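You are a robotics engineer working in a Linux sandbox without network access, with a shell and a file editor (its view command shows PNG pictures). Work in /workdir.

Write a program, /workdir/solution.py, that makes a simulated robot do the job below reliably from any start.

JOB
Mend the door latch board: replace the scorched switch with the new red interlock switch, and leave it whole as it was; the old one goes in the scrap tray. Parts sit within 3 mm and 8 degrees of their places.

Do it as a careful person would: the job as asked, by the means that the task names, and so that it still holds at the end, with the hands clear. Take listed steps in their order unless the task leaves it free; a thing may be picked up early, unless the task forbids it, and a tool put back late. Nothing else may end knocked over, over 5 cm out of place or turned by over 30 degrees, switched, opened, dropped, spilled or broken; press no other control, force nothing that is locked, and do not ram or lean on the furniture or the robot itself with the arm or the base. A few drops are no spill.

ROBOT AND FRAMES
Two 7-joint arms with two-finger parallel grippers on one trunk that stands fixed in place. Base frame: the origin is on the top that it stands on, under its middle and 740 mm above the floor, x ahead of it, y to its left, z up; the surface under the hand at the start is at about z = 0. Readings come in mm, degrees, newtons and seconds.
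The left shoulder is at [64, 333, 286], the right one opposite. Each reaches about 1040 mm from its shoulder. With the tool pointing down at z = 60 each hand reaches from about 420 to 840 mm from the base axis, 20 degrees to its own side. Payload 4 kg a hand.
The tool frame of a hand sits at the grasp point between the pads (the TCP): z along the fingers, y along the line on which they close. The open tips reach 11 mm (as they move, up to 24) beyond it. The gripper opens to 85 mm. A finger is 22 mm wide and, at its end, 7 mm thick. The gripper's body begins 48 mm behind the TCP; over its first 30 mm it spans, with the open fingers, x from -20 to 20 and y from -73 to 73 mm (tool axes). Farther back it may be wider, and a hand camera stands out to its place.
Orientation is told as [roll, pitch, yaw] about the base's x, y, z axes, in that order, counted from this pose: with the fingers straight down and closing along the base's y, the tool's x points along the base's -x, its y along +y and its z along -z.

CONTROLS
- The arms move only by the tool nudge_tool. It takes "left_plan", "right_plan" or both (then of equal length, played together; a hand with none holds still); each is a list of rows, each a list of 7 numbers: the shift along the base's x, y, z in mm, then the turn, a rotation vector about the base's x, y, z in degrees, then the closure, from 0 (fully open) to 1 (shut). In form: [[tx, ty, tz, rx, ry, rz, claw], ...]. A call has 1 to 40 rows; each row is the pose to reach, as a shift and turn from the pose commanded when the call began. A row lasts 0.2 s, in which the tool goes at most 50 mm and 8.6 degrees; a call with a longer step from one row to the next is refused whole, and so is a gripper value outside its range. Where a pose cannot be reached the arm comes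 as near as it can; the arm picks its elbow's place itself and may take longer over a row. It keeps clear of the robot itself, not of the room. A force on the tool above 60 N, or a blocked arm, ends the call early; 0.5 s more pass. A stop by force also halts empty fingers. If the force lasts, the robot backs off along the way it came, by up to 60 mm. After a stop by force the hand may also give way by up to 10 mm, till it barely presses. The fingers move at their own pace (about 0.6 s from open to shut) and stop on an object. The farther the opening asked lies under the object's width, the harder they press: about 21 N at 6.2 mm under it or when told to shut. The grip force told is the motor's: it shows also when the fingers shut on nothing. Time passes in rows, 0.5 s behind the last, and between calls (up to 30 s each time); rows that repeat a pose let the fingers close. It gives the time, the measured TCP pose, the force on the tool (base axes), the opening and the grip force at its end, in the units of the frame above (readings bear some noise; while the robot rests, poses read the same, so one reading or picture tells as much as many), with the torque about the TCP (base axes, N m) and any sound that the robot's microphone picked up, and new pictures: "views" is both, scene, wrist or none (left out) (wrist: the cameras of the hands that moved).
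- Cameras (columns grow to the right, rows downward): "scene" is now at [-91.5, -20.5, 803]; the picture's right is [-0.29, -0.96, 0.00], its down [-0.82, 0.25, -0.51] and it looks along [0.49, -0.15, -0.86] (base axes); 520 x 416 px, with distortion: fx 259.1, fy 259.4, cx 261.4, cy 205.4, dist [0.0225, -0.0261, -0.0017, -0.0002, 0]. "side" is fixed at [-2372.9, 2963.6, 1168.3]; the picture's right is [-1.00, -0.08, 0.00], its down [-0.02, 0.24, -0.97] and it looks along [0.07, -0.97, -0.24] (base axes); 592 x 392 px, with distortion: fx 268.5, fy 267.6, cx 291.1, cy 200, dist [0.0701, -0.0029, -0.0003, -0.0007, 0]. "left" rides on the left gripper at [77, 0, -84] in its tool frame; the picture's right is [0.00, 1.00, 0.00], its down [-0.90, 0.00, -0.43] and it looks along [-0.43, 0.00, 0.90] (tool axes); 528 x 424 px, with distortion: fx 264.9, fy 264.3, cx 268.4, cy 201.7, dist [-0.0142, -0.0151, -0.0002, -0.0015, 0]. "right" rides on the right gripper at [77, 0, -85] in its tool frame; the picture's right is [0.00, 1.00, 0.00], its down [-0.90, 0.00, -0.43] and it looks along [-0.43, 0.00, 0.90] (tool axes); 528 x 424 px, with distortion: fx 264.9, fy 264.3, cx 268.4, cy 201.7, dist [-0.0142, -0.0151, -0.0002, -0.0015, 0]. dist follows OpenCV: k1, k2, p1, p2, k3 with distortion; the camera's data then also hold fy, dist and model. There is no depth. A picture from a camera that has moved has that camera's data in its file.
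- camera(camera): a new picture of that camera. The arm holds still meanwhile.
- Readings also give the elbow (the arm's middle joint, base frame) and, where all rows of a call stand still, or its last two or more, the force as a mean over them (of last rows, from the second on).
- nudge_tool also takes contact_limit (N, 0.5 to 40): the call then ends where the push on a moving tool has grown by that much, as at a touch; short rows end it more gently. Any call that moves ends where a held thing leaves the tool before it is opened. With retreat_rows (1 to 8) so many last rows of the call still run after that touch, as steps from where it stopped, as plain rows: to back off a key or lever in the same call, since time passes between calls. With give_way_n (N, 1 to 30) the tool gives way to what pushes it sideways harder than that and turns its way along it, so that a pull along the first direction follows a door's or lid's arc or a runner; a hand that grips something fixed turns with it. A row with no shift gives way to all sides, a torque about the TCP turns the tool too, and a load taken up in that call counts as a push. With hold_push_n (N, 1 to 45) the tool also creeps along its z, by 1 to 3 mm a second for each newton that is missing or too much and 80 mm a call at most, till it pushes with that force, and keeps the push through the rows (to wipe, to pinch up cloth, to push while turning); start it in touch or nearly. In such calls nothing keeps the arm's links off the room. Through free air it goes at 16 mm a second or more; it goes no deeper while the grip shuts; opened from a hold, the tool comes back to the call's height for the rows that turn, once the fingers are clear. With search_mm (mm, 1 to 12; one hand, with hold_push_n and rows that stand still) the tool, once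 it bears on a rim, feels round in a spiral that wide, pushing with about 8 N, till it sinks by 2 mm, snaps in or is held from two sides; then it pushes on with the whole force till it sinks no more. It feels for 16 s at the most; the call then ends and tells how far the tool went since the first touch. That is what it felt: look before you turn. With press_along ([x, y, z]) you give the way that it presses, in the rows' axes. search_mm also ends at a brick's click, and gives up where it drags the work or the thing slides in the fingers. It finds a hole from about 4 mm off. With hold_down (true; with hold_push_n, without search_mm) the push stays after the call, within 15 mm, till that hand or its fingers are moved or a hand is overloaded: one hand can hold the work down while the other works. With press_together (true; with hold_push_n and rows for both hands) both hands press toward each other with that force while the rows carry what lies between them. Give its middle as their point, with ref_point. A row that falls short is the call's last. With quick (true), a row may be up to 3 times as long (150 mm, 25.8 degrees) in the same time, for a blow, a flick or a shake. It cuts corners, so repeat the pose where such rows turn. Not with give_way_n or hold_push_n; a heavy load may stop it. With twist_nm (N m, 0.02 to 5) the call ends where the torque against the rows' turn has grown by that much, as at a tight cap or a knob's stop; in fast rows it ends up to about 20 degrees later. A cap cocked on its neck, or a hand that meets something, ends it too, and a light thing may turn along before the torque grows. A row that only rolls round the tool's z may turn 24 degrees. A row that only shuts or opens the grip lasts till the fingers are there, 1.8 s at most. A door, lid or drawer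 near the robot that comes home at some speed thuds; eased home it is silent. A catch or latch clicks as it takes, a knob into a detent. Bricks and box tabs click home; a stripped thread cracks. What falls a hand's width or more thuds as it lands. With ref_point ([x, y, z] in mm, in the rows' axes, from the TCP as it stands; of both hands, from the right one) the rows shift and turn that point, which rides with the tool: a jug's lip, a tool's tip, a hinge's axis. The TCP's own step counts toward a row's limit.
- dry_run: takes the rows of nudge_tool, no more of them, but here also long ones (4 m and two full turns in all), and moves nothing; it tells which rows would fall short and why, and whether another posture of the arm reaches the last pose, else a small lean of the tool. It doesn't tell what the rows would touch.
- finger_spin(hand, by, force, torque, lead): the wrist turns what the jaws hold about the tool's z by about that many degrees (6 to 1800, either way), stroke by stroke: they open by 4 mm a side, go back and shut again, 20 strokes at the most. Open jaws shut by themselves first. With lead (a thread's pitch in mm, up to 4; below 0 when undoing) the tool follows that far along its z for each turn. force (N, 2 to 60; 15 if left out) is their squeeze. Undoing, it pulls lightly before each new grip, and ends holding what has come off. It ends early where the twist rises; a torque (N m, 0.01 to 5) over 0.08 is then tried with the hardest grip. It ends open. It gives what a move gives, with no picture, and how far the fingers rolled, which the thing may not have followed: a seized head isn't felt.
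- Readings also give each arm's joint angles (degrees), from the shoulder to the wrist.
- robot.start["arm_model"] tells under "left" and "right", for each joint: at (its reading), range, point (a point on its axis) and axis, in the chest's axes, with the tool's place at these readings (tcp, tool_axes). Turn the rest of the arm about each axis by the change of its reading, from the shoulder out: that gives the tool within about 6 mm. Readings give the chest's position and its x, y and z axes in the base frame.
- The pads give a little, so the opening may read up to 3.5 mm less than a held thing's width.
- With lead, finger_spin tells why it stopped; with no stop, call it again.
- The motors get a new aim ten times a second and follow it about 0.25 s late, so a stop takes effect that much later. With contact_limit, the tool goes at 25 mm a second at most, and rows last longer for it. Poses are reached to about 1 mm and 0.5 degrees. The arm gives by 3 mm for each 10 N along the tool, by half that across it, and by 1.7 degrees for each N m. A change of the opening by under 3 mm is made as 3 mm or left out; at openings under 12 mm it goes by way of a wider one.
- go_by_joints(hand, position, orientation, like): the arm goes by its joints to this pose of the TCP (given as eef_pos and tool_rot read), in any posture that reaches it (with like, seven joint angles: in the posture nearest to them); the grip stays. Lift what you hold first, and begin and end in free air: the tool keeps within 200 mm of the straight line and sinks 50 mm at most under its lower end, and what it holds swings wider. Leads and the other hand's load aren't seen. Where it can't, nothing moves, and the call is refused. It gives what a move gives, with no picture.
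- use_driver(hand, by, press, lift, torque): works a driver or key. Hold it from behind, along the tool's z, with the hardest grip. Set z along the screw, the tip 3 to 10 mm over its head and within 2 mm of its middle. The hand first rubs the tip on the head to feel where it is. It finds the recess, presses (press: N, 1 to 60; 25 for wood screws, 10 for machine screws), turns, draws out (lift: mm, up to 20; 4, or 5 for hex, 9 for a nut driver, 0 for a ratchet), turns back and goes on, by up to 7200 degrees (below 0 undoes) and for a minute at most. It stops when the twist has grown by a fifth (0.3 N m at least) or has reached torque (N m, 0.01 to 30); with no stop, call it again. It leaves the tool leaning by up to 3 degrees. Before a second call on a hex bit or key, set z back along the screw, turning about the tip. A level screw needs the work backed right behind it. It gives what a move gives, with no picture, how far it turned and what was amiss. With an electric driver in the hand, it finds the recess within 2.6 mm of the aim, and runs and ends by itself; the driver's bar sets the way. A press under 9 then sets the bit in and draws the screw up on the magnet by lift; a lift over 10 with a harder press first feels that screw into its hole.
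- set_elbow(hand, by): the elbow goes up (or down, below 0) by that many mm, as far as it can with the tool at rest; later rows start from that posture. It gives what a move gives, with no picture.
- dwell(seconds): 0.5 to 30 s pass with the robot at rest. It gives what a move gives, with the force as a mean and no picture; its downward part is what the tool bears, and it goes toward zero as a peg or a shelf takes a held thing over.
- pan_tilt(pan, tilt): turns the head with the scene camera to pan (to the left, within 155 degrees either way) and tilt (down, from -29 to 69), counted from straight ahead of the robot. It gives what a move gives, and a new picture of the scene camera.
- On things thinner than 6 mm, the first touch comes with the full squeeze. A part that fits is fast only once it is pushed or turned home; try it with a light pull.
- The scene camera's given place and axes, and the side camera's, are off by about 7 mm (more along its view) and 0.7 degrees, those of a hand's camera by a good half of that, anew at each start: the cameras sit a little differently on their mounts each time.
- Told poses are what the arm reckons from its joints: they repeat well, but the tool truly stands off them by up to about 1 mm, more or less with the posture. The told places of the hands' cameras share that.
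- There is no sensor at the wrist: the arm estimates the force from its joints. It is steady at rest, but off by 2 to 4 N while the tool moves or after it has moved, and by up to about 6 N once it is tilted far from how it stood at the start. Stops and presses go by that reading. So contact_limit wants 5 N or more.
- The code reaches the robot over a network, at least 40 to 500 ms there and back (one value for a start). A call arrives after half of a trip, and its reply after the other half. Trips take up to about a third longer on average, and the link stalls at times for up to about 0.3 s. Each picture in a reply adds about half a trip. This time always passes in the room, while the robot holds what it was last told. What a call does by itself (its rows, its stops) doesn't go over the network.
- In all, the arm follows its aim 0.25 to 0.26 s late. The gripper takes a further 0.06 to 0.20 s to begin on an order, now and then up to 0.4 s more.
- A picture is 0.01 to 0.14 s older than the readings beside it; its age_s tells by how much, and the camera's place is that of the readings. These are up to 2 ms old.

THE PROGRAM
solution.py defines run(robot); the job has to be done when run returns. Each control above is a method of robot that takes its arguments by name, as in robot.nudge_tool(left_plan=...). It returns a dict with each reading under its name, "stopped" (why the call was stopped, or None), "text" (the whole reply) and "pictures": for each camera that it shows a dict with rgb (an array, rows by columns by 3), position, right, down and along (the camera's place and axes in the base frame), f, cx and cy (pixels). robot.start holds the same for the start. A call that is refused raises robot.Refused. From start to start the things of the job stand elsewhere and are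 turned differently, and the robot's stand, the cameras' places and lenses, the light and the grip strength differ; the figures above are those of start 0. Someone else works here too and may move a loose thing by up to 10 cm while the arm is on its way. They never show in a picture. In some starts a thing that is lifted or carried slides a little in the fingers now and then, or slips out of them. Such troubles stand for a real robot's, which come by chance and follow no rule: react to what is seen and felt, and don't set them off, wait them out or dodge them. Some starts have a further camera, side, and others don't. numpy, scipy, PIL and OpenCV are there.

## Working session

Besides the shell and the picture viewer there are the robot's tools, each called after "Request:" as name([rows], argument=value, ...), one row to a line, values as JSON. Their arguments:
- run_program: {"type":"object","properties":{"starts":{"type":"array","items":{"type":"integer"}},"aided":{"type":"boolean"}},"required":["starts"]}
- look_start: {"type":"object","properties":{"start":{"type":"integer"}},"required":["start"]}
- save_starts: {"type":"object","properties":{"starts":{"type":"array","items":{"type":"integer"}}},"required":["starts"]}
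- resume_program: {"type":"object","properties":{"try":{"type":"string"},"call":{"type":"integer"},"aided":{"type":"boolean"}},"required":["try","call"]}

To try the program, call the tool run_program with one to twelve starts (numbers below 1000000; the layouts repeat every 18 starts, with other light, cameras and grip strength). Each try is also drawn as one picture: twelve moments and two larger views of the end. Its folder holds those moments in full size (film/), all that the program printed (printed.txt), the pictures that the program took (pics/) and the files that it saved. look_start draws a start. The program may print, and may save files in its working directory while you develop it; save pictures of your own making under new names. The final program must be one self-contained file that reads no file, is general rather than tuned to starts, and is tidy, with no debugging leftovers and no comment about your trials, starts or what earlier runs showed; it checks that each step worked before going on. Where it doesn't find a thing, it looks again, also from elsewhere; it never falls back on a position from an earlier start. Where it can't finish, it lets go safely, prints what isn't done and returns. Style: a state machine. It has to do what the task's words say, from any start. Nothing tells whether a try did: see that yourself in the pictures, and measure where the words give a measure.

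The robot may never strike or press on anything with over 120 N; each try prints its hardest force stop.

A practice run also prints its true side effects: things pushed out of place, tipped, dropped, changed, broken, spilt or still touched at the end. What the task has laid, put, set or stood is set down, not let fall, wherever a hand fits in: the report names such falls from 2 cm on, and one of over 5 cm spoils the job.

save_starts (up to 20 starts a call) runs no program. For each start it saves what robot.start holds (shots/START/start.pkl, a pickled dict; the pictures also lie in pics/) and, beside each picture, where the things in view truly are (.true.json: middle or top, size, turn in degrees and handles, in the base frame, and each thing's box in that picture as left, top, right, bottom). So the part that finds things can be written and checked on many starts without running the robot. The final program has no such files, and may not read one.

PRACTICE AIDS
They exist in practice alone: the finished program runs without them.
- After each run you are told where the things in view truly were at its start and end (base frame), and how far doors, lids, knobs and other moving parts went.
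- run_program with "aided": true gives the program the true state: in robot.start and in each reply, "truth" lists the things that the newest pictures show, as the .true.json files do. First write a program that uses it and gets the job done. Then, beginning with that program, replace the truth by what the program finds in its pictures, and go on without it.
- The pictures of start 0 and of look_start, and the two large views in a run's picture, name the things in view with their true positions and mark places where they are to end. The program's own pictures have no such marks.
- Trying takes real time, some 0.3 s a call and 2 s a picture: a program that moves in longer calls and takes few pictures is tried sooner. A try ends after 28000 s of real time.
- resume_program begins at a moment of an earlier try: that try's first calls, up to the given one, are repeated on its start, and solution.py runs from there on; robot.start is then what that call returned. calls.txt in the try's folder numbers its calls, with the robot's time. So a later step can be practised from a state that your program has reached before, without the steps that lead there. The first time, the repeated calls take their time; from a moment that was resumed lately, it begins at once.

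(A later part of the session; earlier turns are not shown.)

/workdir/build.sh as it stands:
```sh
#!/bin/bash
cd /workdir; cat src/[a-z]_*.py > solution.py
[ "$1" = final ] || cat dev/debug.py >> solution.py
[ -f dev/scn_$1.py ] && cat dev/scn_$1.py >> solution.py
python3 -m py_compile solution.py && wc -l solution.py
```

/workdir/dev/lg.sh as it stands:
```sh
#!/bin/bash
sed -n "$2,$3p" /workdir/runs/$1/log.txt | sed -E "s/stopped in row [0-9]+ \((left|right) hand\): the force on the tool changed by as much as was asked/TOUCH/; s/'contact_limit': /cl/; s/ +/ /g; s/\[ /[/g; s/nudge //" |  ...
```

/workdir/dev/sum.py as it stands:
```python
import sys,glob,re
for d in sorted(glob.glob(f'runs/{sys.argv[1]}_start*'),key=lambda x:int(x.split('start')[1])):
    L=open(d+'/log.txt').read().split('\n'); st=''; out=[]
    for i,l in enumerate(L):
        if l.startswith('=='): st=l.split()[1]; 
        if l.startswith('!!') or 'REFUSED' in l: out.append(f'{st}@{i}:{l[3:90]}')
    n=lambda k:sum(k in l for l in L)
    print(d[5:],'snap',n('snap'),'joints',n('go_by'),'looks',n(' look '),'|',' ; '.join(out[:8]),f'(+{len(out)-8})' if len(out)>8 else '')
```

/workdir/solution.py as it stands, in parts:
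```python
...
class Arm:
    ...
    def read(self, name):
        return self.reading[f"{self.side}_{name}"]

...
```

```bash
cd /workdir && python3 dev/sum.py 055; grep -c search_mm runs/055_start*/log.txt; for s in 79 80 87; do echo "--- $s"; awk '/== fit_switch/{p=1} p' runs/055_start$s/log.txt | grep -E "==|snap|contact_limit': (24|7)|search_mm|!!" | cut -c1-230 | tail -40; done
```

```text
055_start79 snap 2 joints 15 looks 51 |  
055_start80 snap 2 joints 3 looks 47 |  
055_start87 snap 2 joints 12 looks 51 |  
runs/055_start79/log.txt:0
runs/055_start80/log.txt:0
runs/055_start87/log.txt:0
--- 79
== fit_switch t=184.8 cpu=15
  #109 nudge l n=7 d=[ -0.2  -1.3 -20.3] {'contact_limit': 7.0} -> [ 179.4 -228.4   26.1] [ 0.2  0.3 80.5] F=[-0.8  0.  -0.1] o=25.3 el=525  
  #115 nudge l n=15 d=[  1.3  -0.3 -43.7] {'contact_limit': 7.0} -> [ 368.9 -268.3   56.1] [ 0.1 -0.4 34.2] F=[-1.5 -0.3  0.2] o=16.0 el=447  
  #118 nudge l n=18 d=[  0.2  -0.  -17.1] {'contact_limit': 7.0} -> [ 369.9 -268.3   45. ] [ 0.1  0.  34.2] F=[-1.6 -1.4  1.4] o=16.0 el=441 stopped in row 18 (left hand): the force on the tool changed by as much as was asked; the
== fit_bar t=230.3 cpu=15
  #128 nudge l n=7 d=[  0.3   0.7 -19.8] {'contact_limit': 7.0} -> [ 185.3 -111.    25.9] [  -0.2    0.1 -150.5] F=[-0.8  0.3  0.3] o=25.3 el=596  
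  #134 nudge l n=8 d=[  0.2   0.3 -21.6] {'contact_limit': 7.0} -> [ 365.9 -271.1   78.5] [  0.2   0.8 124. ] F=[-1.  -0.8  1. ] o=16.0 el=479  
  #137 nudge l n=29 d=[ -0.1  -0.1 -28.8] {'contact_limit': 7.0} -> [ 365.4 -271.4   55.6] [  0.1   0.1 124.5] F=[-2.8 -0.3  1.9] o=16.0 el=466 stopped in row 29 (left hand): the force on the tool changed by as much as was asked; 
== fit_cap t=264.4 cpu=16
  #145 nudge l n=7 d=[  0.1  -0.  -19.7] {'contact_limit': 7.0} -> [ 243.8 -168.7   27. ] [  0.    0.2 149.8] F=[-0.5  0.5  1. ] o=28.5 el=563  
  #151 nudge l n=7 d=[ -0.1  -0.3 -20.8] {'contact_limit': 7.0} -> [ 326.6 -214.9   78.9] [ -0.2   0.  154.4] F=[-1.1 -0.4 -0.1] o=17.6 el=541  
  #154 nudge l n=19 d=[  0.1  -0.1 -18.2] {'contact_limit': 7.0} -> [ 325.9 -214.8   67.6] [ -0.2   0.1 154.1] F=[-1.1 -1.   1.5] o=17.6 el=536 stopped in row 18 (left hand): the force on the tool changed by as much as was asked; 
  #155 nudge l n=17 d=[ 0.  0. -8.] {'contact_limit': 24.0} -> [ 325.6 -214.8   66.2] [ -0.3   0.2 154.1] F=[-2.7  3.2 12.4] o=17.6 el=536  ['heard: snap']
== fit_cap t=294.9 cpu=16
  #165 nudge l n=7 d=[  0.3  -0.1 -20.1] {'contact_limit': 7.0} -> [ 297.4 -365.3   28.9] [  0.1  12.2 149.8] F=[-2.6 -0.4  0.7] o=26.9 el=440  
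  #171 nudge l n=7 d=[ -0.4   0.2 -19.1] {'contact_limit': 7.0} -> [ 398.2 -325.5   80.8] [  0.2  12.  154. ] F=[-1.7 -1.9 -0.3] o=17.6 el=462  
  #174 nudge l n=19 d=[ -0.    0.  -18.1] {'contact_limit': 7.0} -> [ 398.5 -325.4   69.6] [  0.2  12.  154. ] F=[-0.5 -0.3  1. ] o=17.6 el=458 stopped in row 17 (left hand): the force on the tool changed by as much as was asked; 
  #175 nudge l n=17 d=[ 0.  0. -8.] {'contact_limit': 24.0} -> [ 398.6 -325.8   69.2] [  0.1  12.2 154.1] F=[-1.9  5.  10.4] o=17.6 el=458  
  #176 nudge l n=1 d=[0.  0.  7.6] {'contact_limit': 40.0} -> [ 398.6 -325.2   68.4] [ -0.1  12.1 154. ] F=[ 2.1 -1.  -0.1] o=17.6 el=457  ['heard: snap']
== inspect t=325.2 cpu=17
== withdraw t=357.3 cpu=17
--- 80
== fit_switch t=166.3 cpu=29
  #93 nudge l n=7 d=[  0.8  -0.3 -19.8] {'contact_limit': 7.0} -> [260.2 204.4  27.9] [  0.1 -12.2 169.8] F=[ 1.9 -0.2  0.1] o=25.2 el=635  
  #100 nudge l n=14 d=[ -0.9  -0.5 -42. ] {'contact_limit': 7.0} -> [228.3 -23.2  58.2] [  0.2 -12.1  13.8] F=[ 1.1 -0.8 -0.6] o=16.1 el=635  
  #103 nudge l n=18 d=[  0.1  -0.  -17.2] {'contact_limit': 7.0} -> [229.6 -22.9  46.7] [  0.2 -12.1  13.8] F=[ 0.8 -0.7  0.4] o=16.1 el=629 stopped in row 17 (left hand): the force on the tool changed by as much as was asked; the
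== fit_bar t=200.5 cpu=29
  #112 nudge l n=7 d=[ -0.   0. -20.] {'contact_limit': 7.0} -> [ 109.8 -143.3   26.3] [ 0.   0.2 90. ] F=[0.6 0.1 0. ] o=25.2 el=590  
  #118 nudge l n=8 d=[  0.5  -1.  -21.7] {'contact_limit': 7.0} -> [229.1 -22.9  78. ] [ -0.1   0.5 103.7] F=[ 0.3  0.2 -0.4] o=16.1 el=649  
  #121 nudge l n=29 d=[  0.1   0.  -28.7] {'contact_limit': 7.0} -> [229.7 -22.8  55.7] [  0.    0.3 103.4] F=[ 2.   0.  -0.1] o=16.1 el=637 stopped in row 28 (left hand): the force on the tool changed by as much as was asked; the
== fit_cap t=228.9 cpu=29
  #130 nudge l n=7 d=[  0.1  -0.  -20. ] {'contact_limit': 7.0} -> [275.2 119.6  27.4] [  0.1  -0.1 119.8] F=[ 0.9  0.5 -0.2] o=28.1 el=642  
  #136 nudge l n=7 d=[  0.3  -0.4 -20.4] {'contact_limit': 7.0} -> [213.6  43.2  78.4] [ -0.1   0.1 133.3] F=[ 0.7 -0.9  0.2] o=17.7 el=666  
  #139 nudge l n=18 d=[ -0.    0.  -17.8] {'contact_limit': 7.0} -> [213.6  43.2  67.7] [ -0.1   0.2 133.3] F=[ 0.6 -0.2  0.8] o=17.7 el=661 stopped in row 14 (left hand): the force on the tool changed by as much as was asked; the
  #140 nudge l n=17 d=[ 0.  0. -8.] {'contact_limit': 24.0} -> [213.4  43.5  66.8] [  0.    0.1 133.3] F=[-3.2  3.3 19.7] o=17.7 el=660  ['heard: snap']
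== fit_cap t=257.0 cpu=30
  #150 nudge l n=7 d=[  0.4  -0.1 -20. ] {'contact_limit': 7.0} -> [ 185.8 -167.5   27. ] [  0.    0.1 149.8] F=[ 1.5 -0.5 -0.4] o=29.6 el=571  
  #156 nudge l n=7 d=[  1.   -0.3 -20.5] {'contact_limit': 7.0} -> [246.6 -89.3  79. ] [ -0.2   0.  163.7] F=[-0.3 -1.2 -0.3] o=17.7 el=620  
  #159 nudge l n=18 d=[ -0.1   0.  -18. ] {'contact_limit': 7.0} -> [245.9 -89.2  68.2] [ -0.2   0.  163.7] F=[1.  0.6 1.4] o=17.7 el=615 stopped in row 15 (left hand): the force on the tool changed by as much as was asked; the co
  #160 nudge l n=17 d=[ 0.  0. -8.] {'contact_limit': 24.0} -> [245.9 -88.9  67. ] [ -0.1   0.  163.7] F=[-1.2  3.8 14.4] o=17.7 el=614  ['heard: snap']
== inspect t=285.6 cpu=30
== withdraw t=299.6 cpu=30
--- 87
== fit_switch t=194.7 cpu=59
  #105 nudge r n=7 d=[  0.4  -0.2 -19.9] {'contact_limit': 7.0} -> [199.9 232.9  25.9] [  -0.3    0.2 -115.9] F=[-0.1 -0.9  1.4] o=25.5 el=535  
  #111 nudge r n=15 d=[  1.6   0.2 -44.2] {'contact_limit': 7.0} -> [233.4  -0.9  55.3] [   0.2   -0.1 -173.6] F=[ 0.3 -0.3  0.1] o=15.9 el=634  
  #114 nudge r n=17 d=[ -0.1  -0.2 -16.9] {'contact_limit': 7.0} -> [232.8  -2.   44.8] [   0.2   -0.1 -173.6] F=[-0.2 -2.2  2.9] o=15.9 el=629 stopped in row 14 (right hand): the force on the tool changed by as much as was asked;
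== fit_bar t=251.8 cpu=60
  #128 nudge l n=7 d=[ -0.3  -0.2 -20.1] {'contact_limit': 7.0} -> [  67.3 -162.9   26. ] [ -0.1  -0.1 150.2] F=[-1.4 -1.2  2.1] o=25.2 el=576  
  #134 nudge l n=8 d=[  0.2  -1.2 -22. ] {'contact_limit': 7.0} -> [227.3  -2.9  77.8] [ 0.   0.1 96.5] F=[0.2 1.2 0.9] o=15.9 el=638  
  #137 nudge l n=29 d=[ -0.    0.  -28.6] {'contact_limit': 7.0} -> [227.4  -2.8  55.4] [ 0.   0.1 96.5] F=[0.6 0.3 1.9] o=15.9 el=628 stopped in row 26 (left hand): the force on the tool changed by as much as was asked; the comma
== fit_cap t=295.5 cpu=60
  #146 nudge l n=7 d=[ -0.   -0.4 -19.9] {'contact_limit': 7.0} -> [ 144.1 -115.5   27.3] [  0.2   0.  119.8] F=[0.7 0.3 0.5] o=28.4 el=589  
  #152 nudge l n=7 d=[ -0.1   0.1 -20.8] {'contact_limit': 7.0} -> [219.6  65.6  79.2] [ -0.1   0.  126.3] F=[ 0.3 -1.   1.4] o=17.7 el=665  
  #155 nudge l n=19 d=[ -0.1  -0.  -18. ] {'contact_limit': 7.0} -> [219.2  65.3  67.9] [ -0.1   0.1 126.3] F=[-0.5  0.1  2. ] o=17.7 el=659 stopped in row 15 (left hand): the force on the tool changed by as much as was asked; the
  #156 nudge l n=17 d=[ 0.  0. -8.] {'contact_limit': 24.0} -> [219.2  65.2  64.6] [ -0.2   0.2 126.3] F=[-2.2  3.6 15.6] o=17.7 el=658  ['heard: snap']
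== fit_cap t=324.1 cpu=61
  #166 nudge l n=7 d=[ -0.1  -0.2 -20. ] {'contact_limit': 7.0} -> [ 274.6 -309.1   27.5] [  0.    0.1 149.9] F=[0.4 1.  2. ] o=26.7 el=452  
  #172 nudge l n=7 d=[  0.5  -0.5 -20.6] {'contact_limit': 7.0} -> [235.6 -70.1  78.8] [  0.3   0.1 156.3] F=[0.5 0.5 1.4] o=18.0 el=629  
  #175 nudge l n=18 d=[ -0.1  -0.  -17.9] {'contact_limit': 7.0} -> [235.  -70.2  68. ] [  0.3   0.1 156.3] F=[0.  0.7 2.5] o=18.0 el=623 stopped in row 16 (left hand): the force on the tool changed by as much as was asked; the co
  #176 nudge l n=17 d=[ 0.  0. -8.] {'contact_limit': 24.0} -> [235.1 -70.2  65.4] [  0.2   0.1 156.2] F=[-2.2  4.9 15.2] o=17.7 el=622  ['heard: snap']
== inspect t=354.7 cpu=61
== withdraw t=371.0 cpu=62
```

View /workdir/runs/055_start87/film.png

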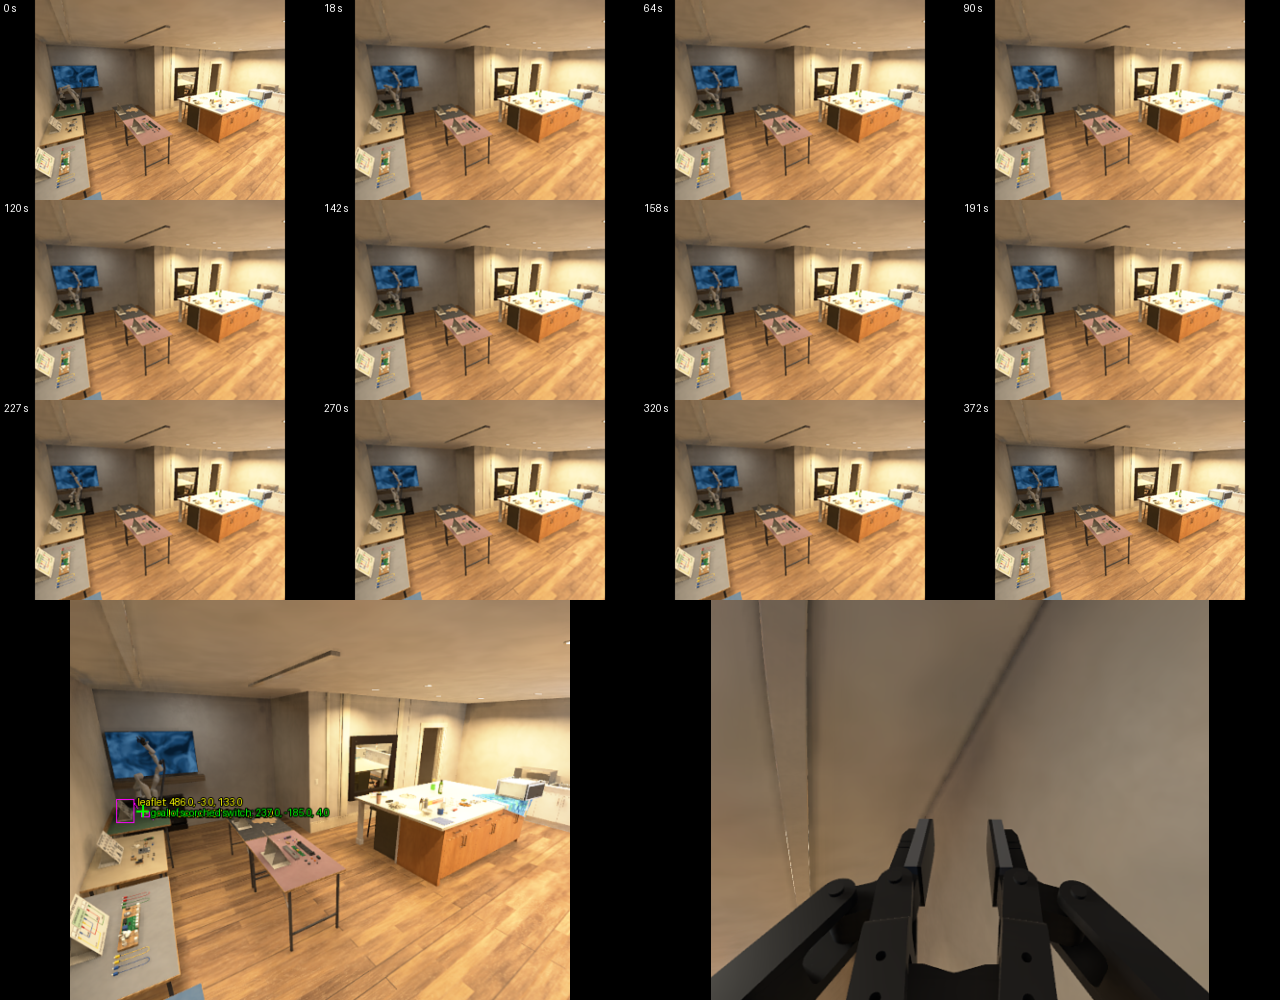

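```bash
cd /workdir && ./build.sh final && awk 'length>100' solution.py; grep -nE "open\(|pickle|truth|start [0-9]|trial|earlier|debug|TODO" solution.py; python3 -m pyflakes solution.py 2>&1 | head; python3 - <<'E'
import ast,re,collections
src=open('solution.py').read(); t=ast.parse(src)
names=set()
for n in ast.walk(t):
    if isinstance(n,(ast.FunctionDef,ast.ClassDef)): names.add(n.name)
for n in t.body:
    if isinstance(n,ast.Assign):
        for x in ast.walk(n.targets[0]):
            if isinstance(x,ast.Name): names.add(x.id)
for n in ast.walk(t):
    if isinstance(n,ast.Attribute) and isinstance(n.ctx,ast.Store): names.add(n.attr)
print([n for n in names if len(re.findall(r'\b'+n+r'\b',src))<2 and not n.startswith('__')])
E
grep -n "print(" solution.py; cp solution.py dev/final_056.py; md5sum solution.py
```

```text
1851 solution.py
python3.13: No module named pyflakes
[]
1355:                print(f"{state.name}: {trouble}")
1360:        print("Not done: " + "; ".join(undone) if undone else "The latch board is mended.")
e332ef6d532b9d57695c6673ad6952fa  solution.py
```

Request:
run_program(starts=[91,92,93,94,95,96,97,98,99,100,101,103])

```text
start 91: the program ran to its end; ended at 301 s after 170 calls; force stops 0; side effects: none; picture: runs/056_start91/film.png
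truly, at the start (base frame, mm): latch board middle [227.0, 143.0, 24.0], turned -115.0 degrees; grey monitor switch middle [246.0, 176.0, 24.0], turned -115.0 degrees; red interlock switch middle [99.0, 27.0, 5.0], turned 154.0 degrees; blue sensing switch middle [213.0, 103.0, 24.0], turned -115.0 degrees; keeper bar middle [227.0, 143.0, 34.0], turned -115.0 degrees; retainer cap middle [255.0, 205.0, 47.0], turned -115.0 degrees; retainer cap middle [198.0, 81.0, 47.0], turned -115.0 degrees; scorched switch middle [230.0, 140.0, 24.0], turned -115.0 degrees; scrap top [187.0, -135.0, 4.0], turned -90.0 degrees; leaflet middle [428.0, 249.0, 133.0], turned -91.0 degrees; scrap tray middle [187.0, -135.0, 12.0], turned -90.0 degrees
truly, at the end (base frame, mm): latch board middle [227.0, 143.0, 24.0], turned -114.0 degrees; grey monitor switch middle [247.0, 176.0, 24.0], turned -114.0 degrees; red interlock switch middle [230.0, 140.0, 24.0], turned -114.0 degrees; blue sensing switch middle [213.0, 103.0, 24.0], turned -114.0 degrees; keeper bar middle [227.0, 143.0, 34.0], turned -115.0 degrees; retainer cap middle [255.0, 205.0, 47.0], turned -115.0 degrees; retainer cap middle [198.0, 81.0, 47.0], turned -117.0 degrees; leaflet middle [428.0, 249.0, 133.0], turned -91.0 degrees; scrap tray middle [187.0, -135.0, 12.0], turned -90.0 degrees
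The latch board is mended.

start 92: the program ran to its end; ended at 364 s after 177 calls; force stops 0; side effects: none; picture: runs/056_start92/film.png
truly, at the start (base frame, mm): latch board middle [251.0, 51.0, 24.0], turned -114.0 degrees; grey monitor switch middle [270.0, 85.0, 24.0], turned -114.0 degrees; red interlock switch middle [216.0, 221.0, 5.0], turned 73.0 degrees; keeper bar middle [251.0, 51.0, 34.0], turned -114.0 degrees; retainer cap middle [278.0, 113.0, 47.0], turned -114.0 degrees; scrap top [237.0, -185.0, 4.0], turned -90.0 degrees; leaflet middle [477.0, 53.0, 133.0], turned -81.0 degrees; scrap tray middle [237.0, -185.0, 12.0], turned -90.0 degrees
truly, at the end (base frame, mm): latch board middle [251.0, 51.0, 24.0], turned -114.0 degrees; grey monitor switch middle [270.0, 85.0, 24.0], turned -114.0 degrees; red interlock switch middle [254.0, 48.0, 24.0], turned -114.0 degrees; blue sensing switch middle [238.0, 12.0, 24.0], turned -114.0 degrees; keeper bar middle [250.0, 51.0, 34.0], turned -114.0 degrees; retainer cap middle [278.0, 113.0, 47.0], turned -113.0 degrees; retainer cap middle [223.0, -11.0, 47.0], turned -55.0 degrees; scorched switch middle [247.0, -185.0, 9.0], turned -89.0 degrees; scrap top [237.0, -185.0, 4.0], turned -90.0 degrees; leaflet middle [477.0, 53.0, 133.0], turned -81.0 degrees; scrap tray middle [237.0, -185.0, 12.0], turned -90.0 degrees
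FIT_CAP: the hand is not over the retainer cap
The latch board is mended.

start 93: the program ran to its end; ended at 311 s after 184 calls; force stops 0; side effects: none; picture: runs/056_start93/film.png
truly, at the start (base frame, mm): latch board middle [301.0, -131.0, 24.0], turned -41.0 degrees; grey monitor switch middle [274.0, -103.0, 24.0], turned -41.0 degrees; red interlock switch middle [192.0, -304.0, 5.0], turned -149.0 degrees; blue sensing switch middle [335.0, -155.0, 24.0], turned -41.0 degrees; keeper bar middle [301.0, -131.0, 34.0], turned -41.0 degrees; retainer cap middle [249.0, -87.0, 47.0], turned -41.0 degrees; retainer cap middle [352.0, -176.0, 47.0], turned -41.0 degrees; scorched switch middle [305.0, -129.0, 24.0], turned -41.0 degrees; scrap top [440.0, -317.0, 4.0], turned -45.0 degrees; leaflet middle [490.0, -5.0, 133.0], turned -53.0 degrees; scrap tray middle [440.0, -317.0, 12.0], turned -45.0 degrees
truly, at the end (base frame, mm): latch board middle [301.0, -131.0, 24.0], turned -41.0 degrees; grey monitor switch middle [274.0, -103.0, 24.0], turned -41.0 degrees; red interlock switch middle [304.0, -129.0, 24.0], turned -41.0 degrees; blue sensing switch middle [335.0, -155.0, 24.0], turned -41.0 degrees; keeper bar middle [301.0, -131.0, 34.0], turned -41.0 degrees; retainer cap middle [249.0, -87.0, 47.0], turned -41.0 degrees; retainer cap middle [352.0, -176.0, 47.0], turned -42.0 degrees; scorched switch middle [441.0, -312.0, 9.0], turned 15.0 degrees; scrap top [440.0, -317.0, 4.0], turned -45.0 degrees; leaflet middle [490.0, -5.0, 133.0], turned -53.0 degrees; scrap tray middle [440.0, -317.0, 12.0], turned -45.0 degrees
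The latch board is mended.

start 94: the program ran to its end; ended at 418 s after 222 calls; force stops 0; side effects: none; picture: runs/056_start94/film.png
truly, at the start (base frame, mm): latch board middle [305.0, -338.0, 24.0], turned 7.0 degrees; grey monitor switch middle [266.0, -338.0, 24.0], turned 7.0 degrees; red interlock switch middle [371.0, -205.0, 5.0], turned 54.0 degrees; blue sensing switch middle [345.0, -329.0, 24.0], turned 7.0 degrees; keeper bar middle [305.0, -338.0, 34.0], turned 7.0 degrees; retainer cap middle [237.0, -346.0, 47.0], turned 7.0 degrees; retainer cap middle [373.0, -330.0, 47.0], turned 7.0 degrees; scorched switch middle [306.0, -333.0, 24.0], turned 7.0 degrees; scrap top [511.0, -387.0, 4.0], turned -45.0 degrees; leaflet middle [529.0, -47.0, 133.0], turned -45.0 degrees; scrap tray middle [511.0, -387.0, 12.0], turned -45.0 degrees
truly, at the end (base frame, mm): latch board middle [305.0, -338.0, 24.0], turned 6.0 degrees; grey monitor switch middle [266.0, -338.0, 24.0], turned 6.0 degrees; red interlock switch middle [306.0, -334.0, 24.0], turned 6.0 degrees; blue sensing switch middle [345.0, -329.0, 24.0], turned 6.0 degrees; keeper bar middle [305.0, -337.0, 34.0], turned 6.0 degrees; retainer cap middle [237.0, -345.0, 47.0], turned 8.0 degrees; retainer cap middle [372.0, -330.0, 47.0], turned 59.0 degrees; scorched switch middle [510.0, -382.0, 9.0], turned 15.0 degrees; scrap top [511.0, -387.0, 4.0], turned -45.0 degrees; scrap tray middle [511.0, -387.0, 12.0], turned -45.0 degrees; leaflet middle [529.0, -47.0, 133.0], turned -45.0 degrees
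FIT_CAP: the retainer cap is not where it was
The latch board is mended.

start 95: the program ran to its end; ended at 283 s after 171 calls; force stops 0; side effects: none; picture: runs/056_start95/film.png
truly, at the start (base frame, mm): latch board middle [217.0, 119.0, 24.0], turned -105.0 degrees; grey monitor switch middle [231.0, 156.0, 24.0], turned -105.0 degrees; red interlock switch middle [241.0, 350.0, 5.0], turned -170.0 degrees; blue sensing switch middle [211.0, 79.0, 24.0], turned -105.0 degrees; keeper bar middle [217.0, 119.0, 34.0], turned -105.0 degrees; retainer cap middle [235.0, 185.0, 47.0], turned -105.0 degrees; retainer cap middle [199.0, 54.0, 47.0], turned -105.0 degrees; scorched switch middle [221.0, 117.0, 24.0], turned -105.0 degrees; scrap top [187.0, -135.0, 4.0], turned -90.0 degrees; leaflet middle [442.0, 168.0, 133.0], turned -78.0 degrees; scrap tray middle [187.0, -135.0, 12.0], turned -90.0 degrees
truly, at the end (base frame, mm): latch board middle [217.0, 119.0, 24.0], turned -105.0 degrees; grey monitor switch middle [232.0, 156.0, 24.0], turned -105.0 degrees; red interlock switch middle [221.0, 117.0, 24.0], turned -105.0 degrees; blue sensing switch middle [210.0, 79.0, 24.0], turned -105.0 degrees; keeper bar middle [217.0, 120.0, 34.0], turned -105.0 degrees; retainer cap middle [235.0, 185.0, 47.0], turned -104.0 degrees; retainer cap middle [199.0, 54.0, 47.0], turned -107.0 degrees; leaflet middle [442.0, 168.0, 133.0], turned -78.0 degrees; scrap tray middle [187.0, -135.0, 12.0], turned -90.0 degrees
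The latch board is mended.

start 96: the program ran to its end; ended at 326 s after 171 calls; force stops 0; side effects: none; picture: runs/056_start96/film.png
truly, at the start (base frame, mm): latch board middle [207.0, 11.0, 24.0], turned -135.0 degrees; grey monitor switch middle [237.0, 36.0, 24.0], turned -135.0 degrees; red interlock switch middle [234.0, 179.0, 5.0], turned -96.0 degrees; keeper bar middle [207.0, 11.0, 34.0], turned -135.0 degrees; retainer cap middle [255.0, 59.0, 47.0], turned -135.0 degrees; retainer cap middle [159.0, -36.0, 47.0], turned -135.0 degrees; scrap top [237.0, -185.0, 4.0], turned -90.0 degrees; leaflet middle [472.0, 10.0, 133.0], turned -75.0 degrees; scrap tray middle [237.0, -185.0, 12.0], turned -90.0 degrees
truly, at the end (base frame, mm): latch board middle [207.0, 11.0, 24.0], turned -135.0 degrees; grey monitor switch middle [237.0, 36.0, 24.0], turned -135.0 degrees; red interlock switch middle [209.0, 8.0, 24.0], turned -135.0 degrees; blue sensing switch middle [181.0, -21.0, 24.0], turned -135.0 degrees; keeper bar middle [207.0, 12.0, 34.0], turned -135.0 degrees; retainer cap middle [255.0, 59.0, 47.0], turned -135.0 degrees; retainer cap middle [159.0, -36.0, 47.0], turned -136.0 degrees; scrap tray middle [237.0, -185.0, 12.0], turned -90.0 degrees; leaflet middle [472.0, 10.0, 133.0], turned -75.0 degrees
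The latch board is mended.

start 97: the program ran to its end; ended at 430 s after 235 calls; force stops 0; side effects: none; picture: runs/056_start97/film.png
truly, at the start (base frame, mm): latch board middle [365.0, -272.0, 24.0], turned -56.0 degrees; grey monitor switch middle [347.0, -237.0, 24.0], turned -56.0 degrees; red interlock switch middle [180.0, -230.0, 5.0], turned -8.0 degrees; blue sensing switch middle [392.0, -303.0, 24.0], turned -56.0 degrees; keeper bar middle [365.0, -272.0, 34.0], turned -56.0 degrees; retainer cap middle [327.0, -216.0, 47.0], turned -56.0 degrees; retainer cap middle [404.0, -328.0, 47.0], turned -56.0 degrees; scorched switch middle [369.0, -270.0, 24.0], turned -56.0 degrees; scrap top [511.0, -387.0, 4.0], turned -45.0 degrees; leaflet middle [481.0, -50.0, 133.0], turned -57.0 degrees; scrap tray middle [511.0, -387.0, 12.0], turned -45.0 degrees
truly, at the end (base frame, mm): latch board middle [365.0, -272.0, 24.0], turned -56.0 degrees; grey monitor switch middle [347.0, -237.0, 24.0], turned -56.0 degrees; red interlock switch middle [369.0, -271.0, 24.0], turned -56.0 degrees; blue sensing switch middle [392.0, -303.0, 24.0], turned -56.0 degrees; keeper bar middle [366.0, -272.0, 34.0], turned -56.0 degrees; retainer cap middle [327.0, -215.0, 47.0], turned -55.0 degrees; retainer cap middle [404.0, -328.0, 47.0], turned -55.0 degrees; scorched switch middle [516.0, -383.0, 9.0], turned -45.0 degrees; scrap top [511.0, -387.0, 4.0], turned -45.0 degrees; leaflet middle [481.0, -50.0, 133.0], turned -57.0 degrees; scrap tray middle [511.0, -387.0, 12.0], turned -45.0 degrees
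REMOVE_BAR: the keeper bar slipped out of the fingers
FIT_BAR: the keeper bar did not go on
The latch board is mended.

start 98: the program ran to its end; ended at 431 s after 214 calls; force stops 0; side effects: none; picture: runs/056_start98/film.png
truly, at the start (base frame, mm): latch board middle [230.0, -22.0, 24.0], turned -76.0 degrees; red interlock switch middle [256.0, 206.0, 5.0], turned 81.0 degrees; blue sensing switch middle [243.0, -62.0, 24.0], turned -76.0 degrees; keeper bar middle [230.0, -22.0, 34.0], turned -76.0 degrees; retainer cap middle [246.0, -89.0, 47.0], turned -76.0 degrees; scorched switch middle [234.0, -23.0, 24.0], turned -76.0 degrees; leaflet middle [523.0, 63.0, 133.0], turned -86.0 degrees; scrap tray middle [287.0, -235.0, 12.0], turned -90.0 degrees
truly, at the end (base frame, mm): latch board middle [230.0, -22.0, 24.0], turned -76.0 degrees; grey monitor switch middle [225.0, 16.0, 24.0], turned -76.0 degrees; red interlock switch middle [234.0, -22.0, 24.0], turned -76.0 degrees; blue sensing switch middle [244.0, -62.0, 24.0], turned -76.0 degrees; keeper bar middle [230.0, -23.0, 34.0], turned -76.0 degrees; retainer cap middle [214.0, 44.0, 47.0], turned -77.0 degrees; retainer cap middle [246.0, -89.0, 47.0], turned -76.0 degrees; scorched switch middle [290.0, -236.0, 9.0], turned -90.0 degrees; scrap top [287.0, -235.0, 4.0], turned -90.0 degrees; scrap tray middle [287.0, -235.0, 12.0], turned -90.0 degrees; leaflet middle [523.0, 63.0, 133.0], turned -86.0 degrees
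FIT_SWITCH: the red interlock switch did not go on
The latch board is mended.

start 99: the program ran to its end; ended at 301 s after 174 calls; force stops 0; side effects: none; picture: runs/056_start99/film.png
truly, at the start (base frame, mm): latch board middle [232.0, 191.0, 24.0], turned -52.0 degrees; grey monitor switch middle [212.0, 224.0, 24.0], turned -52.0 degrees; red interlock switch middle [65.0, 176.0, 5.0], turned -77.0 degrees; blue sensing switch middle [260.0, 160.0, 24.0], turned -52.0 degrees; keeper bar middle [232.0, 190.0, 34.0], turned -52.0 degrees; retainer cap middle [190.0, 244.0, 47.0], turned -52.0 degrees; retainer cap middle [273.0, 137.0, 47.0], turned -52.0 degrees; scorched switch middle [236.0, 192.0, 24.0], turned -52.0 degrees; scrap top [187.0, -35.0, 4.0], turned -90.0 degrees; leaflet middle [491.0, 239.0, 133.0], turned -94.0 degrees; scrap tray middle [187.0, -35.0, 12.0], turned -90.0 degrees
truly, at the end (base frame, mm): latch board middle [232.0, 191.0, 24.0], turned -52.0 degrees; grey monitor switch middle [212.0, 224.0, 24.0], turned -52.0 degrees; red interlock switch middle [236.0, 192.0, 24.0], turned -52.0 degrees; blue sensing switch middle [260.0, 160.0, 24.0], turned -52.0 degrees; keeper bar middle [232.0, 190.0, 34.0], turned -52.0 degrees; retainer cap middle [190.0, 244.0, 47.0], turned -54.0 degrees; retainer cap middle [273.0, 137.0, 47.0], turned -52.0 degrees; scorched switch middle [193.0, -35.0, 9.0], turned -60.0 degrees; leaflet middle [491.0, 239.0, 133.0], turned -94.0 degrees; scrap tray middle [187.0, -35.0, 12.0], turned -90.0 degrees
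The latch board is mended.

start 100: the program ran to its end; ended at 308 s after 175 calls; force stops 0; side effects: none; picture: runs/056_start100/film.png
truly, at the start (base frame, mm): latch board middle [176.0, 13.0, 24.0], turned -56.0 degrees; red interlock switch middle [286.0, 343.0, 5.0], turned 18.0 degrees; keeper bar middle [176.0, 13.0, 34.0], turned -56.0 degrees; retainer cap middle [138.0, 69.0, 47.0], turned -56.0 degrees; retainer cap middle [214.0, -43.0, 47.0], turned -56.0 degrees; scrap top [287.0, -185.0, 4.0], turned -90.0 degrees; leaflet middle [497.0, 194.0, 133.0], turned -105.0 degrees; scrap tray middle [287.0, -185.0, 12.0], turned -90.0 degrees
truly, at the end (base frame, mm): latch board middle [176.0, 13.0, 24.0], turned -56.0 degrees; grey monitor switch middle [158.0, 48.0, 24.0], turned -56.0 degrees; red interlock switch middle [180.0, 14.0, 24.0], turned -56.0 degrees; blue sensing switch middle [202.0, -19.0, 24.0], turned -56.0 degrees; keeper bar middle [176.0, 14.0, 34.0], turned -56.0 degrees; retainer cap middle [138.0, 69.0, 47.0], turned -58.0 degrees; retainer cap middle [214.0, -43.0, 47.0], turned -54.0 degrees; scrap tray middle [287.0, -185.0, 12.0], turned -90.0 degrees; leaflet middle [497.0, 194.0, 133.0], turned -105.0 degrees
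The latch board is mended.

start 101: the program ran to its end; ended at 326 s after 188 calls; force stops 0; side effects: none; picture: runs/056_start101/film.png
truly, at the start (base frame, mm): latch board middle [280.0, 114.0, 24.0], turned -93.0 degrees; grey monitor switch middle [286.0, 152.0, 24.0], turned -93.0 degrees; red interlock switch middle [176.0, -156.0, 5.0], turned 117.0 degrees; blue sensing switch middle [283.0, 72.0, 24.0], turned -93.0 degrees; keeper bar middle [280.0, 114.0, 34.0], turned -93.0 degrees; retainer cap middle [284.0, 181.0, 47.0], turned -93.0 degrees; retainer cap middle [277.0, 46.0, 47.0], turned -93.0 degrees; scorched switch middle [285.0, 112.0, 24.0], turned -93.0 degrees; scrap top [287.0, -235.0, 4.0], turned -90.0 degrees; leaflet middle [571.0, -21.0, 133.0], turned -93.0 degrees; scrap tray middle [287.0, -235.0, 12.0], turned -90.0 degrees
truly, at the end (base frame, mm): latch board middle [280.0, 113.0, 24.0], turned -93.0 degrees; grey monitor switch middle [286.0, 152.0, 24.0], turned -93.0 degrees; red interlock switch middle [285.0, 112.0, 24.0], turned -93.0 degrees; blue sensing switch middle [283.0, 72.0, 24.0], turned -93.0 degrees; keeper bar middle [280.0, 113.0, 34.0], turned -93.0 degrees; retainer cap middle [284.0, 181.0, 47.0], turned -93.0 degrees; retainer cap middle [277.0, 46.0, 47.0], turned -93.0 degrees; scorched switch middle [295.0, -236.0, 9.0], turned -90.0 degrees; scrap top [287.0, -235.0, 4.0], turned -90.0 degrees; leaflet middle [571.0, -21.0, 133.0], turned -93.0 degrees; scrap tray middle [287.0, -235.0, 12.0], turned -90.0 degrees
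The latch board is mended.

start 103: the program ran to its end; ended at 332 s after 193 calls; force stops 0; side effects: none; picture: runs/056_start103/film.png
truly, at the start (base frame, mm): latch board middle [28.0, 164.0, 24.0], turned -49.0 degrees; grey monitor switch middle [6.0, 196.0, 24.0], turned -49.0 degrees; red interlock switch middle [187.0, 351.0, 5.0], turned -26.0 degrees; blue sensing switch middle [58.0, 135.0, 24.0], turned -49.0 degrees; keeper bar middle [28.0, 164.0, 34.0], turned -49.0 degrees; retainer cap middle [-17.0, 215.0, 47.0], turned -49.0 degrees; retainer cap middle [72.0, 112.0, 47.0], turned -49.0 degrees; scorched switch middle [32.0, 166.0, 24.0], turned -49.0 degrees; scrap top [238.0, 36.0, 4.0], turned -23.0 degrees; leaflet middle [487.0, 220.0, 133.0], turned -97.0 degrees; scrap tray middle [238.0, 36.0, 12.0], turned -23.0 degrees
truly, at the end (base frame, mm): latch board middle [28.0, 164.0, 24.0], turned -49.0 degrees; grey monitor switch middle [6.0, 196.0, 24.0], turned -49.0 degrees; red interlock switch middle [32.0, 166.0, 24.0], turned -49.0 degrees; blue sensing switch middle [58.0, 135.0, 24.0], turned -49.0 degrees; keeper bar middle [28.0, 165.0, 34.0], turned -49.0 degrees; retainer cap middle [-17.0, 215.0, 47.0], turned -99.0 degrees; retainer cap middle [72.0, 112.0, 47.0], turned -48.0 degrees; scorched switch middle [244.0, 40.0, 9.0], turned -54.0 degrees; scrap top [238.0, 36.0, 4.0], turned -23.0 degrees; scrap tray middle [238.0, 36.0, 12.0], turned -23.0 degrees
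FIT_CAP: the retainer cap is not where it was
The latch board is mended.
```

```bash
cd /workdir && cat dev/last.py dev/tile.py; python3 dev/last.py runs/056_start91 runs/056_start95 runs/056_start96 runs/056_start100; ls runs/056_start98; sed -n 1,5p runs/056_start98/calls.txt | cut -c1-250
```

```text
import sys,glob,cv2,numpy as np
rows=[]
for r in sys.argv[1:]:
    fs=sorted(glob.glob(f'{r}/pics/*.png'))[-3:]
    ims=[cv2.resize(cv2.imread(f),(528,424)) for f in fs]
    row=np.hstack(ims); cv2.putText(row,r,(5,20),cv2.FONT_HERSHEY_SIMPLEX,.6,(255,255,255),2); rows.append(row)
cv2.imwrite('view/last.png',np.vstack(rows))
import sys,cv2,numpy as np
r=sys.argv[1]; ims=[]
for n in sys.argv[2:]:
    import glob
    f=glob.glob(f'runs/{r}/pics/{n}_*.png')[0]
    im=cv2.resize(cv2.imread(f),(528,424)); im=np.clip(im*1.5,0,255).astype(np.uint8)
    cv2.putText(im,n,(5,20),cv2.FONT_HERSHEY_SIMPLEX,.6,(255,255,255),2); ims.append(im)
while len(ims)%3: ims.append(ims[0]*0)
cv2.imwrite('view/t.png',np.vstack([np.hstack(ims[i:i+3]) for i in range(0,len(ims),3)]))
calls.txt
film
film.png
pics
printed.txt
solution.py
1 1.3 s nudge_tool
2 3.0 s nudge_tool
3 6.0 s nudge_tool
4 8.9 s go_by_joints
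5 11.8 s go_by_joints
```

View /workdir/view/last.png

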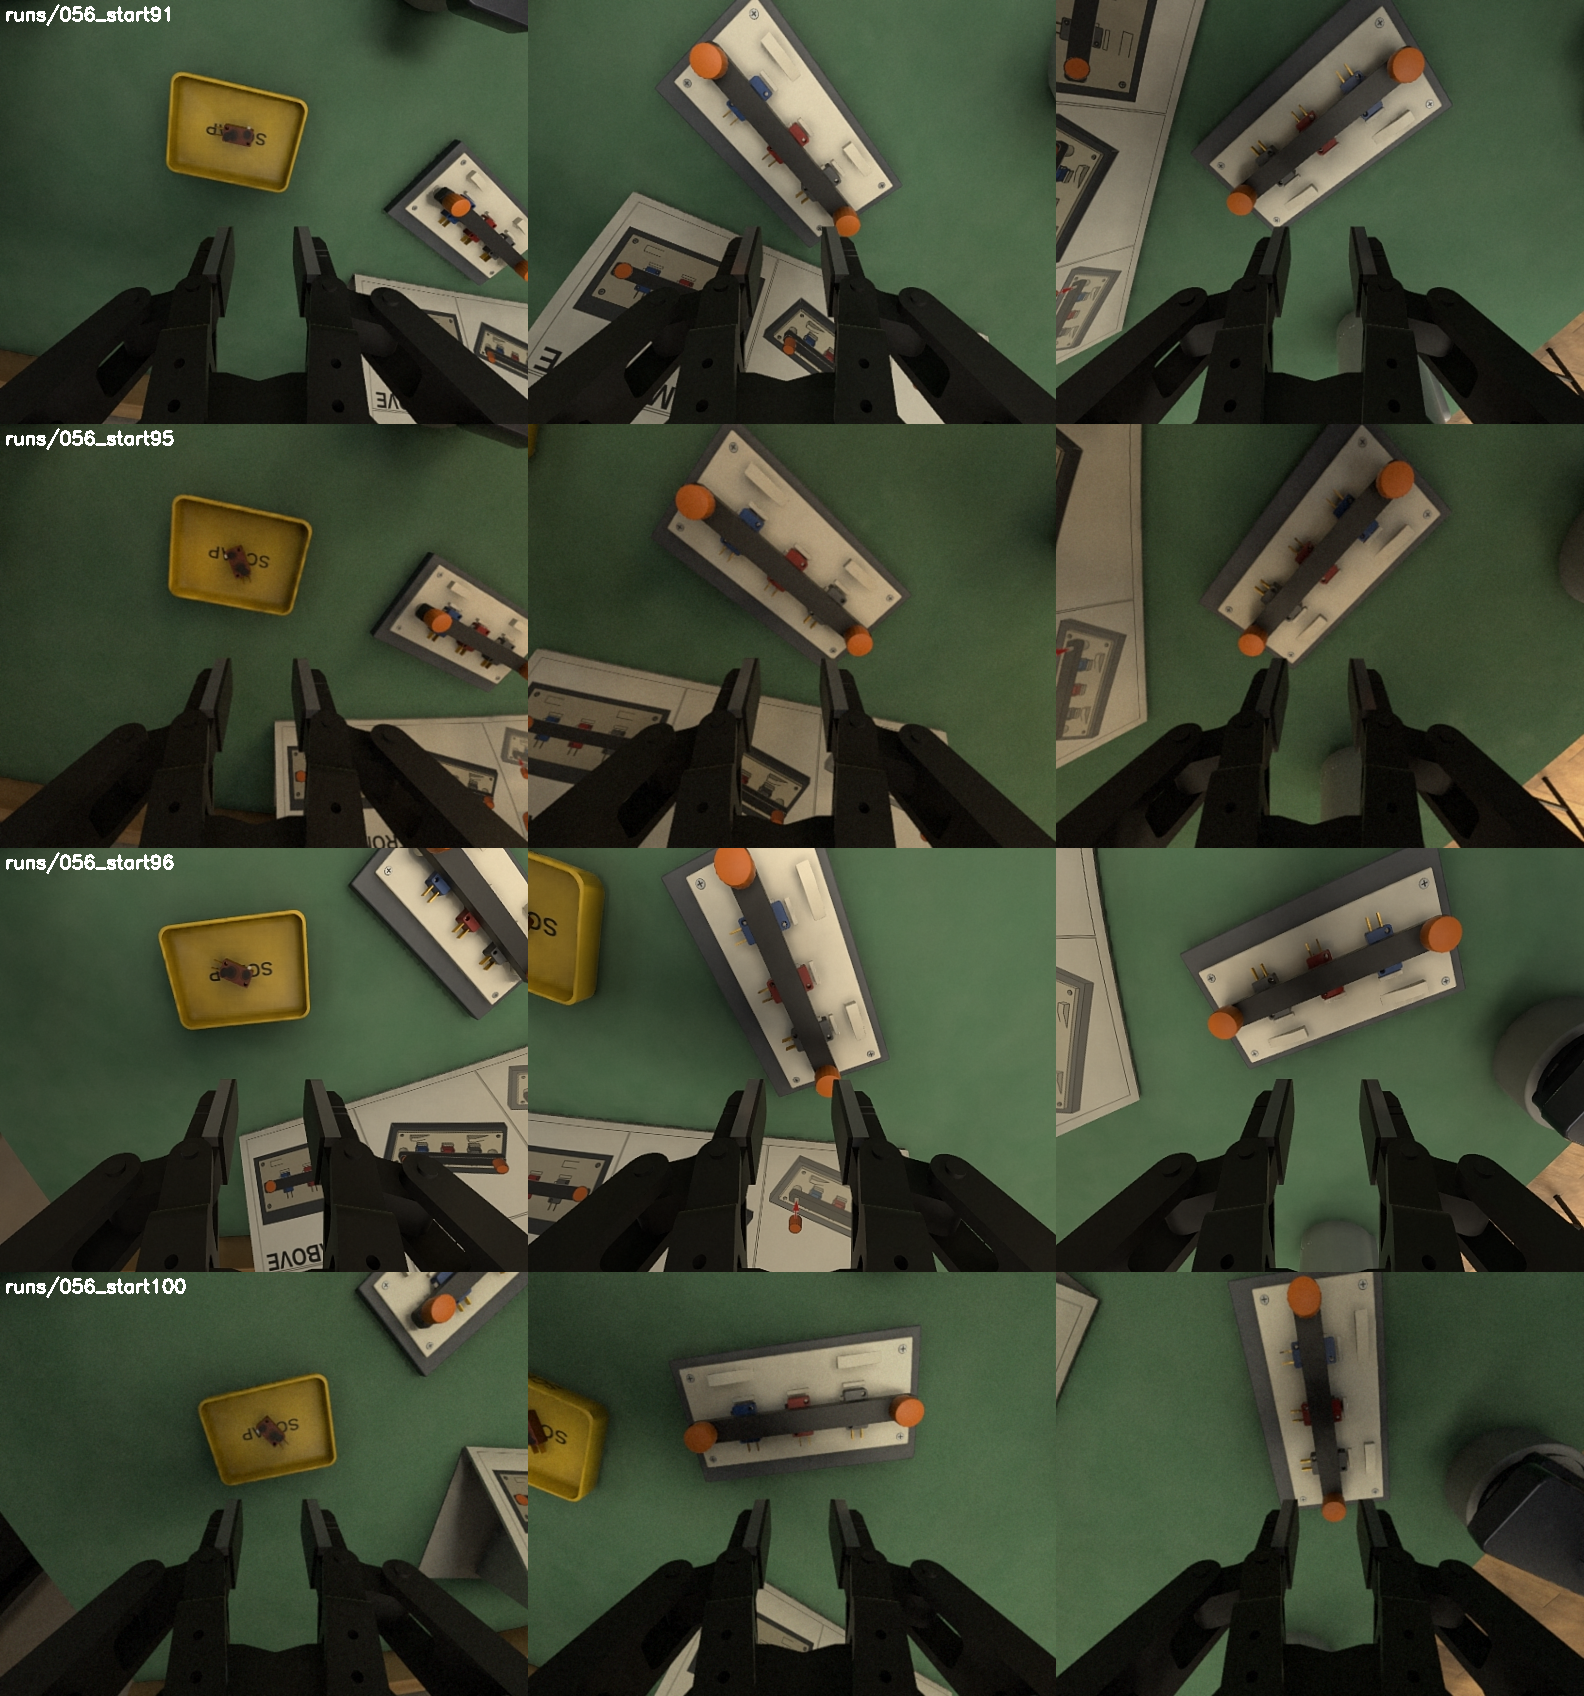

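```bash
cd /workdir && cat dev/at.sh dev/probe_head.py; ls runs/056_start98/pics | tr '\n' ' ' | cut -c1-2500; echo; awk '{printf "%s:%s:%s ", $1,$2,substr($4,1,3)}' runs/056_start98/calls.txt | cut -c900-2300
```

```text
#!/bin/bash
# at.sh run pattern before after [nth]
n=$(grep -n "$2" /workdir/runs/$1/log.txt | sed -n "${5:-1}p" | cut -d: -f1); echo "--- $1"; /workdir/dev/lg.sh $1 $((n-$3)) $((n+$4)) 170
import numpy as np, re
def mk(robot, side="left"):
    def go(tag, rows, claw=1.0, **o):
        rows = [list(r) + [0] * (6 - len(r)) + [claw] for r in rows]
        r = robot.nudge_tool(**{side + "_plan": rows}, **o)
        print(tag, r[side + "_eef_pos"], r[side + "_tool_rot"], "F", r[side + "_contact_force"], "o", r[side + "_opening"], (r["stopped"] or "")[:60], re.findall(r"heard[^\n]*", r["text"]))
        return r
    return go
def line(d, n): return [np.array(d) * (k + 1) / n for k in range(n)]
000_left.json 000_left.png 000_right.json 000_right.png 000_scene.json 000_scene.png 000_side.json 000_side.png 009_left.json 009_left.png 012_left.json 012_left.png 014_left.json 014_left.png 017_left.json 017_left.png 020_left.json 020_left.png 022_left.json 022_left.png 026_left.json 026_left.png 029_left.json 029_left.png 033_left.json 033_left.png 035_left.json 035_left.png 043_left.json 043_left.png 049_left.json 049_left.png 053_left.json 053_left.png 055_left.json 055_left.png 063_left.json 063_left.png 069_left.json 069_left.png 073_left.json 073_left.png 075_left.json 075_left.png 082_left.json 082_left.png 089_left.json 089_left.png 092_left.json 092_left.png 094_left.json 094_left.png 101_left.json 101_left.png 108_left.json 108_left.png 112_left.json 112_left.png 115_left.json 115_left.png 123_left.json 123_left.png 125_left.json 125_left.png 132_left.json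 132_left.png 138_left.json 138_left.png 146_right.json 146_right.png 148_right.json 148_right.png 151_right.json 151_right.png 153_right.json 153_right.png 157_right.json 157_right.png 160_right.json 160_right.png 166_right.json 166_right.png 169_right.json 169_right.png 174_right.json 174_right.png 183_left.json 183_left.png 185_left.json 185_left.png 192_left.json 192_left.png 194_left.json 194_left.png 200_left.json 200_left.png 202_left.json 202_left.png 204_left.json 204_left.png 210_left.json 210_left.png 213_left.json 213_left.png 220_left.json 220_left.png 223_left.json 223_left.png 226_left.json 226_left.png 232_left.json 232_left.png 234_left.json 234_left.png 242_left.json 242_left.png 244_left.json 244_left.png 246_left.json 246_left.png 249_left.json 249_left.png 

56.8:nud 75:157.1:cam 76:159.4:nud 77:161.4:nud 78:163.6:nud 79:165.4:nud 80:167.6:nud 81:167.8:cam 82:169.8:nud 83:174.3:nud 84:176.1:nud 85:178.5:nud 86:178.8:cam 87:183.8:nud 88:185.2:nud 89:186.8:nud 90:187.1:cam 91:188.6:nud 92:188.8:cam 93:191.2:nud 94:193.2:nud 95:194.8:nud 96:196.9:nud 97:201.7:nud 98:202.7:nud 99:202.9:cam 100:206.7:nud 101:207.0:cam 102:208.1:nud 103:210.6:nud 104:223.8:nud 105:225.6:nud 106:228.7:nud 107:229.0:cam 108:230.9:nud 109:235.4:nud 110:237.4:nud 111:239.8:nud 112:240.1:cam 113:243.1:nud 114:245.7:go_ 115:248.6:go_ 116:251.5:go_ 117:254.3:go_ 118:257.4:nud 119:257.6:cam 120:261.2:nud 121:261.4:cam 122:264.8:nud 123:265.1:cam 124:268.6:nud 125:268.9:cam 126:274.7:nud 127:275.9:nud 128:278.5:nud 129:278.7:cam 130:280.1:nud 131:280.4:cam 132:282.9:nud 133:284.7:nud 134:286.1:nud 135:288.2:nud 136:291.2:nud 137:291.5:cam 138:295.4:nud 139:295.8:cam 140:296.9:nud 141:300.6:nud 142:302.6:nud 143:304.5:nud 144:304.8:cam 145:307.7:nud 146:310.5:go_ 147:313.4:go_ 148:316.2:go_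 149:319.1:go_ 150:322.8:nud 151:324.4:nud 152:324.7:cam 153:326.0:nud 154:326.3:cam 155:328.6:nud 156:330.6:nud 157:332.0:nud 158:334.1:nud 159:336.0:nud 160:336.2:cam 161:338.8:nud 162:339.1:cam 163:340.3:nud 164:346.5:nud 165:348.3:nud 166:350.0:nud 167:350.3:cam 168:352.4:nud 169:352.6:cam 170:354.1:nud 171:354.4:cam 172:356.8:nud 173:358.7:nud 174:360.3:nud 175:362.5:nud 176
```

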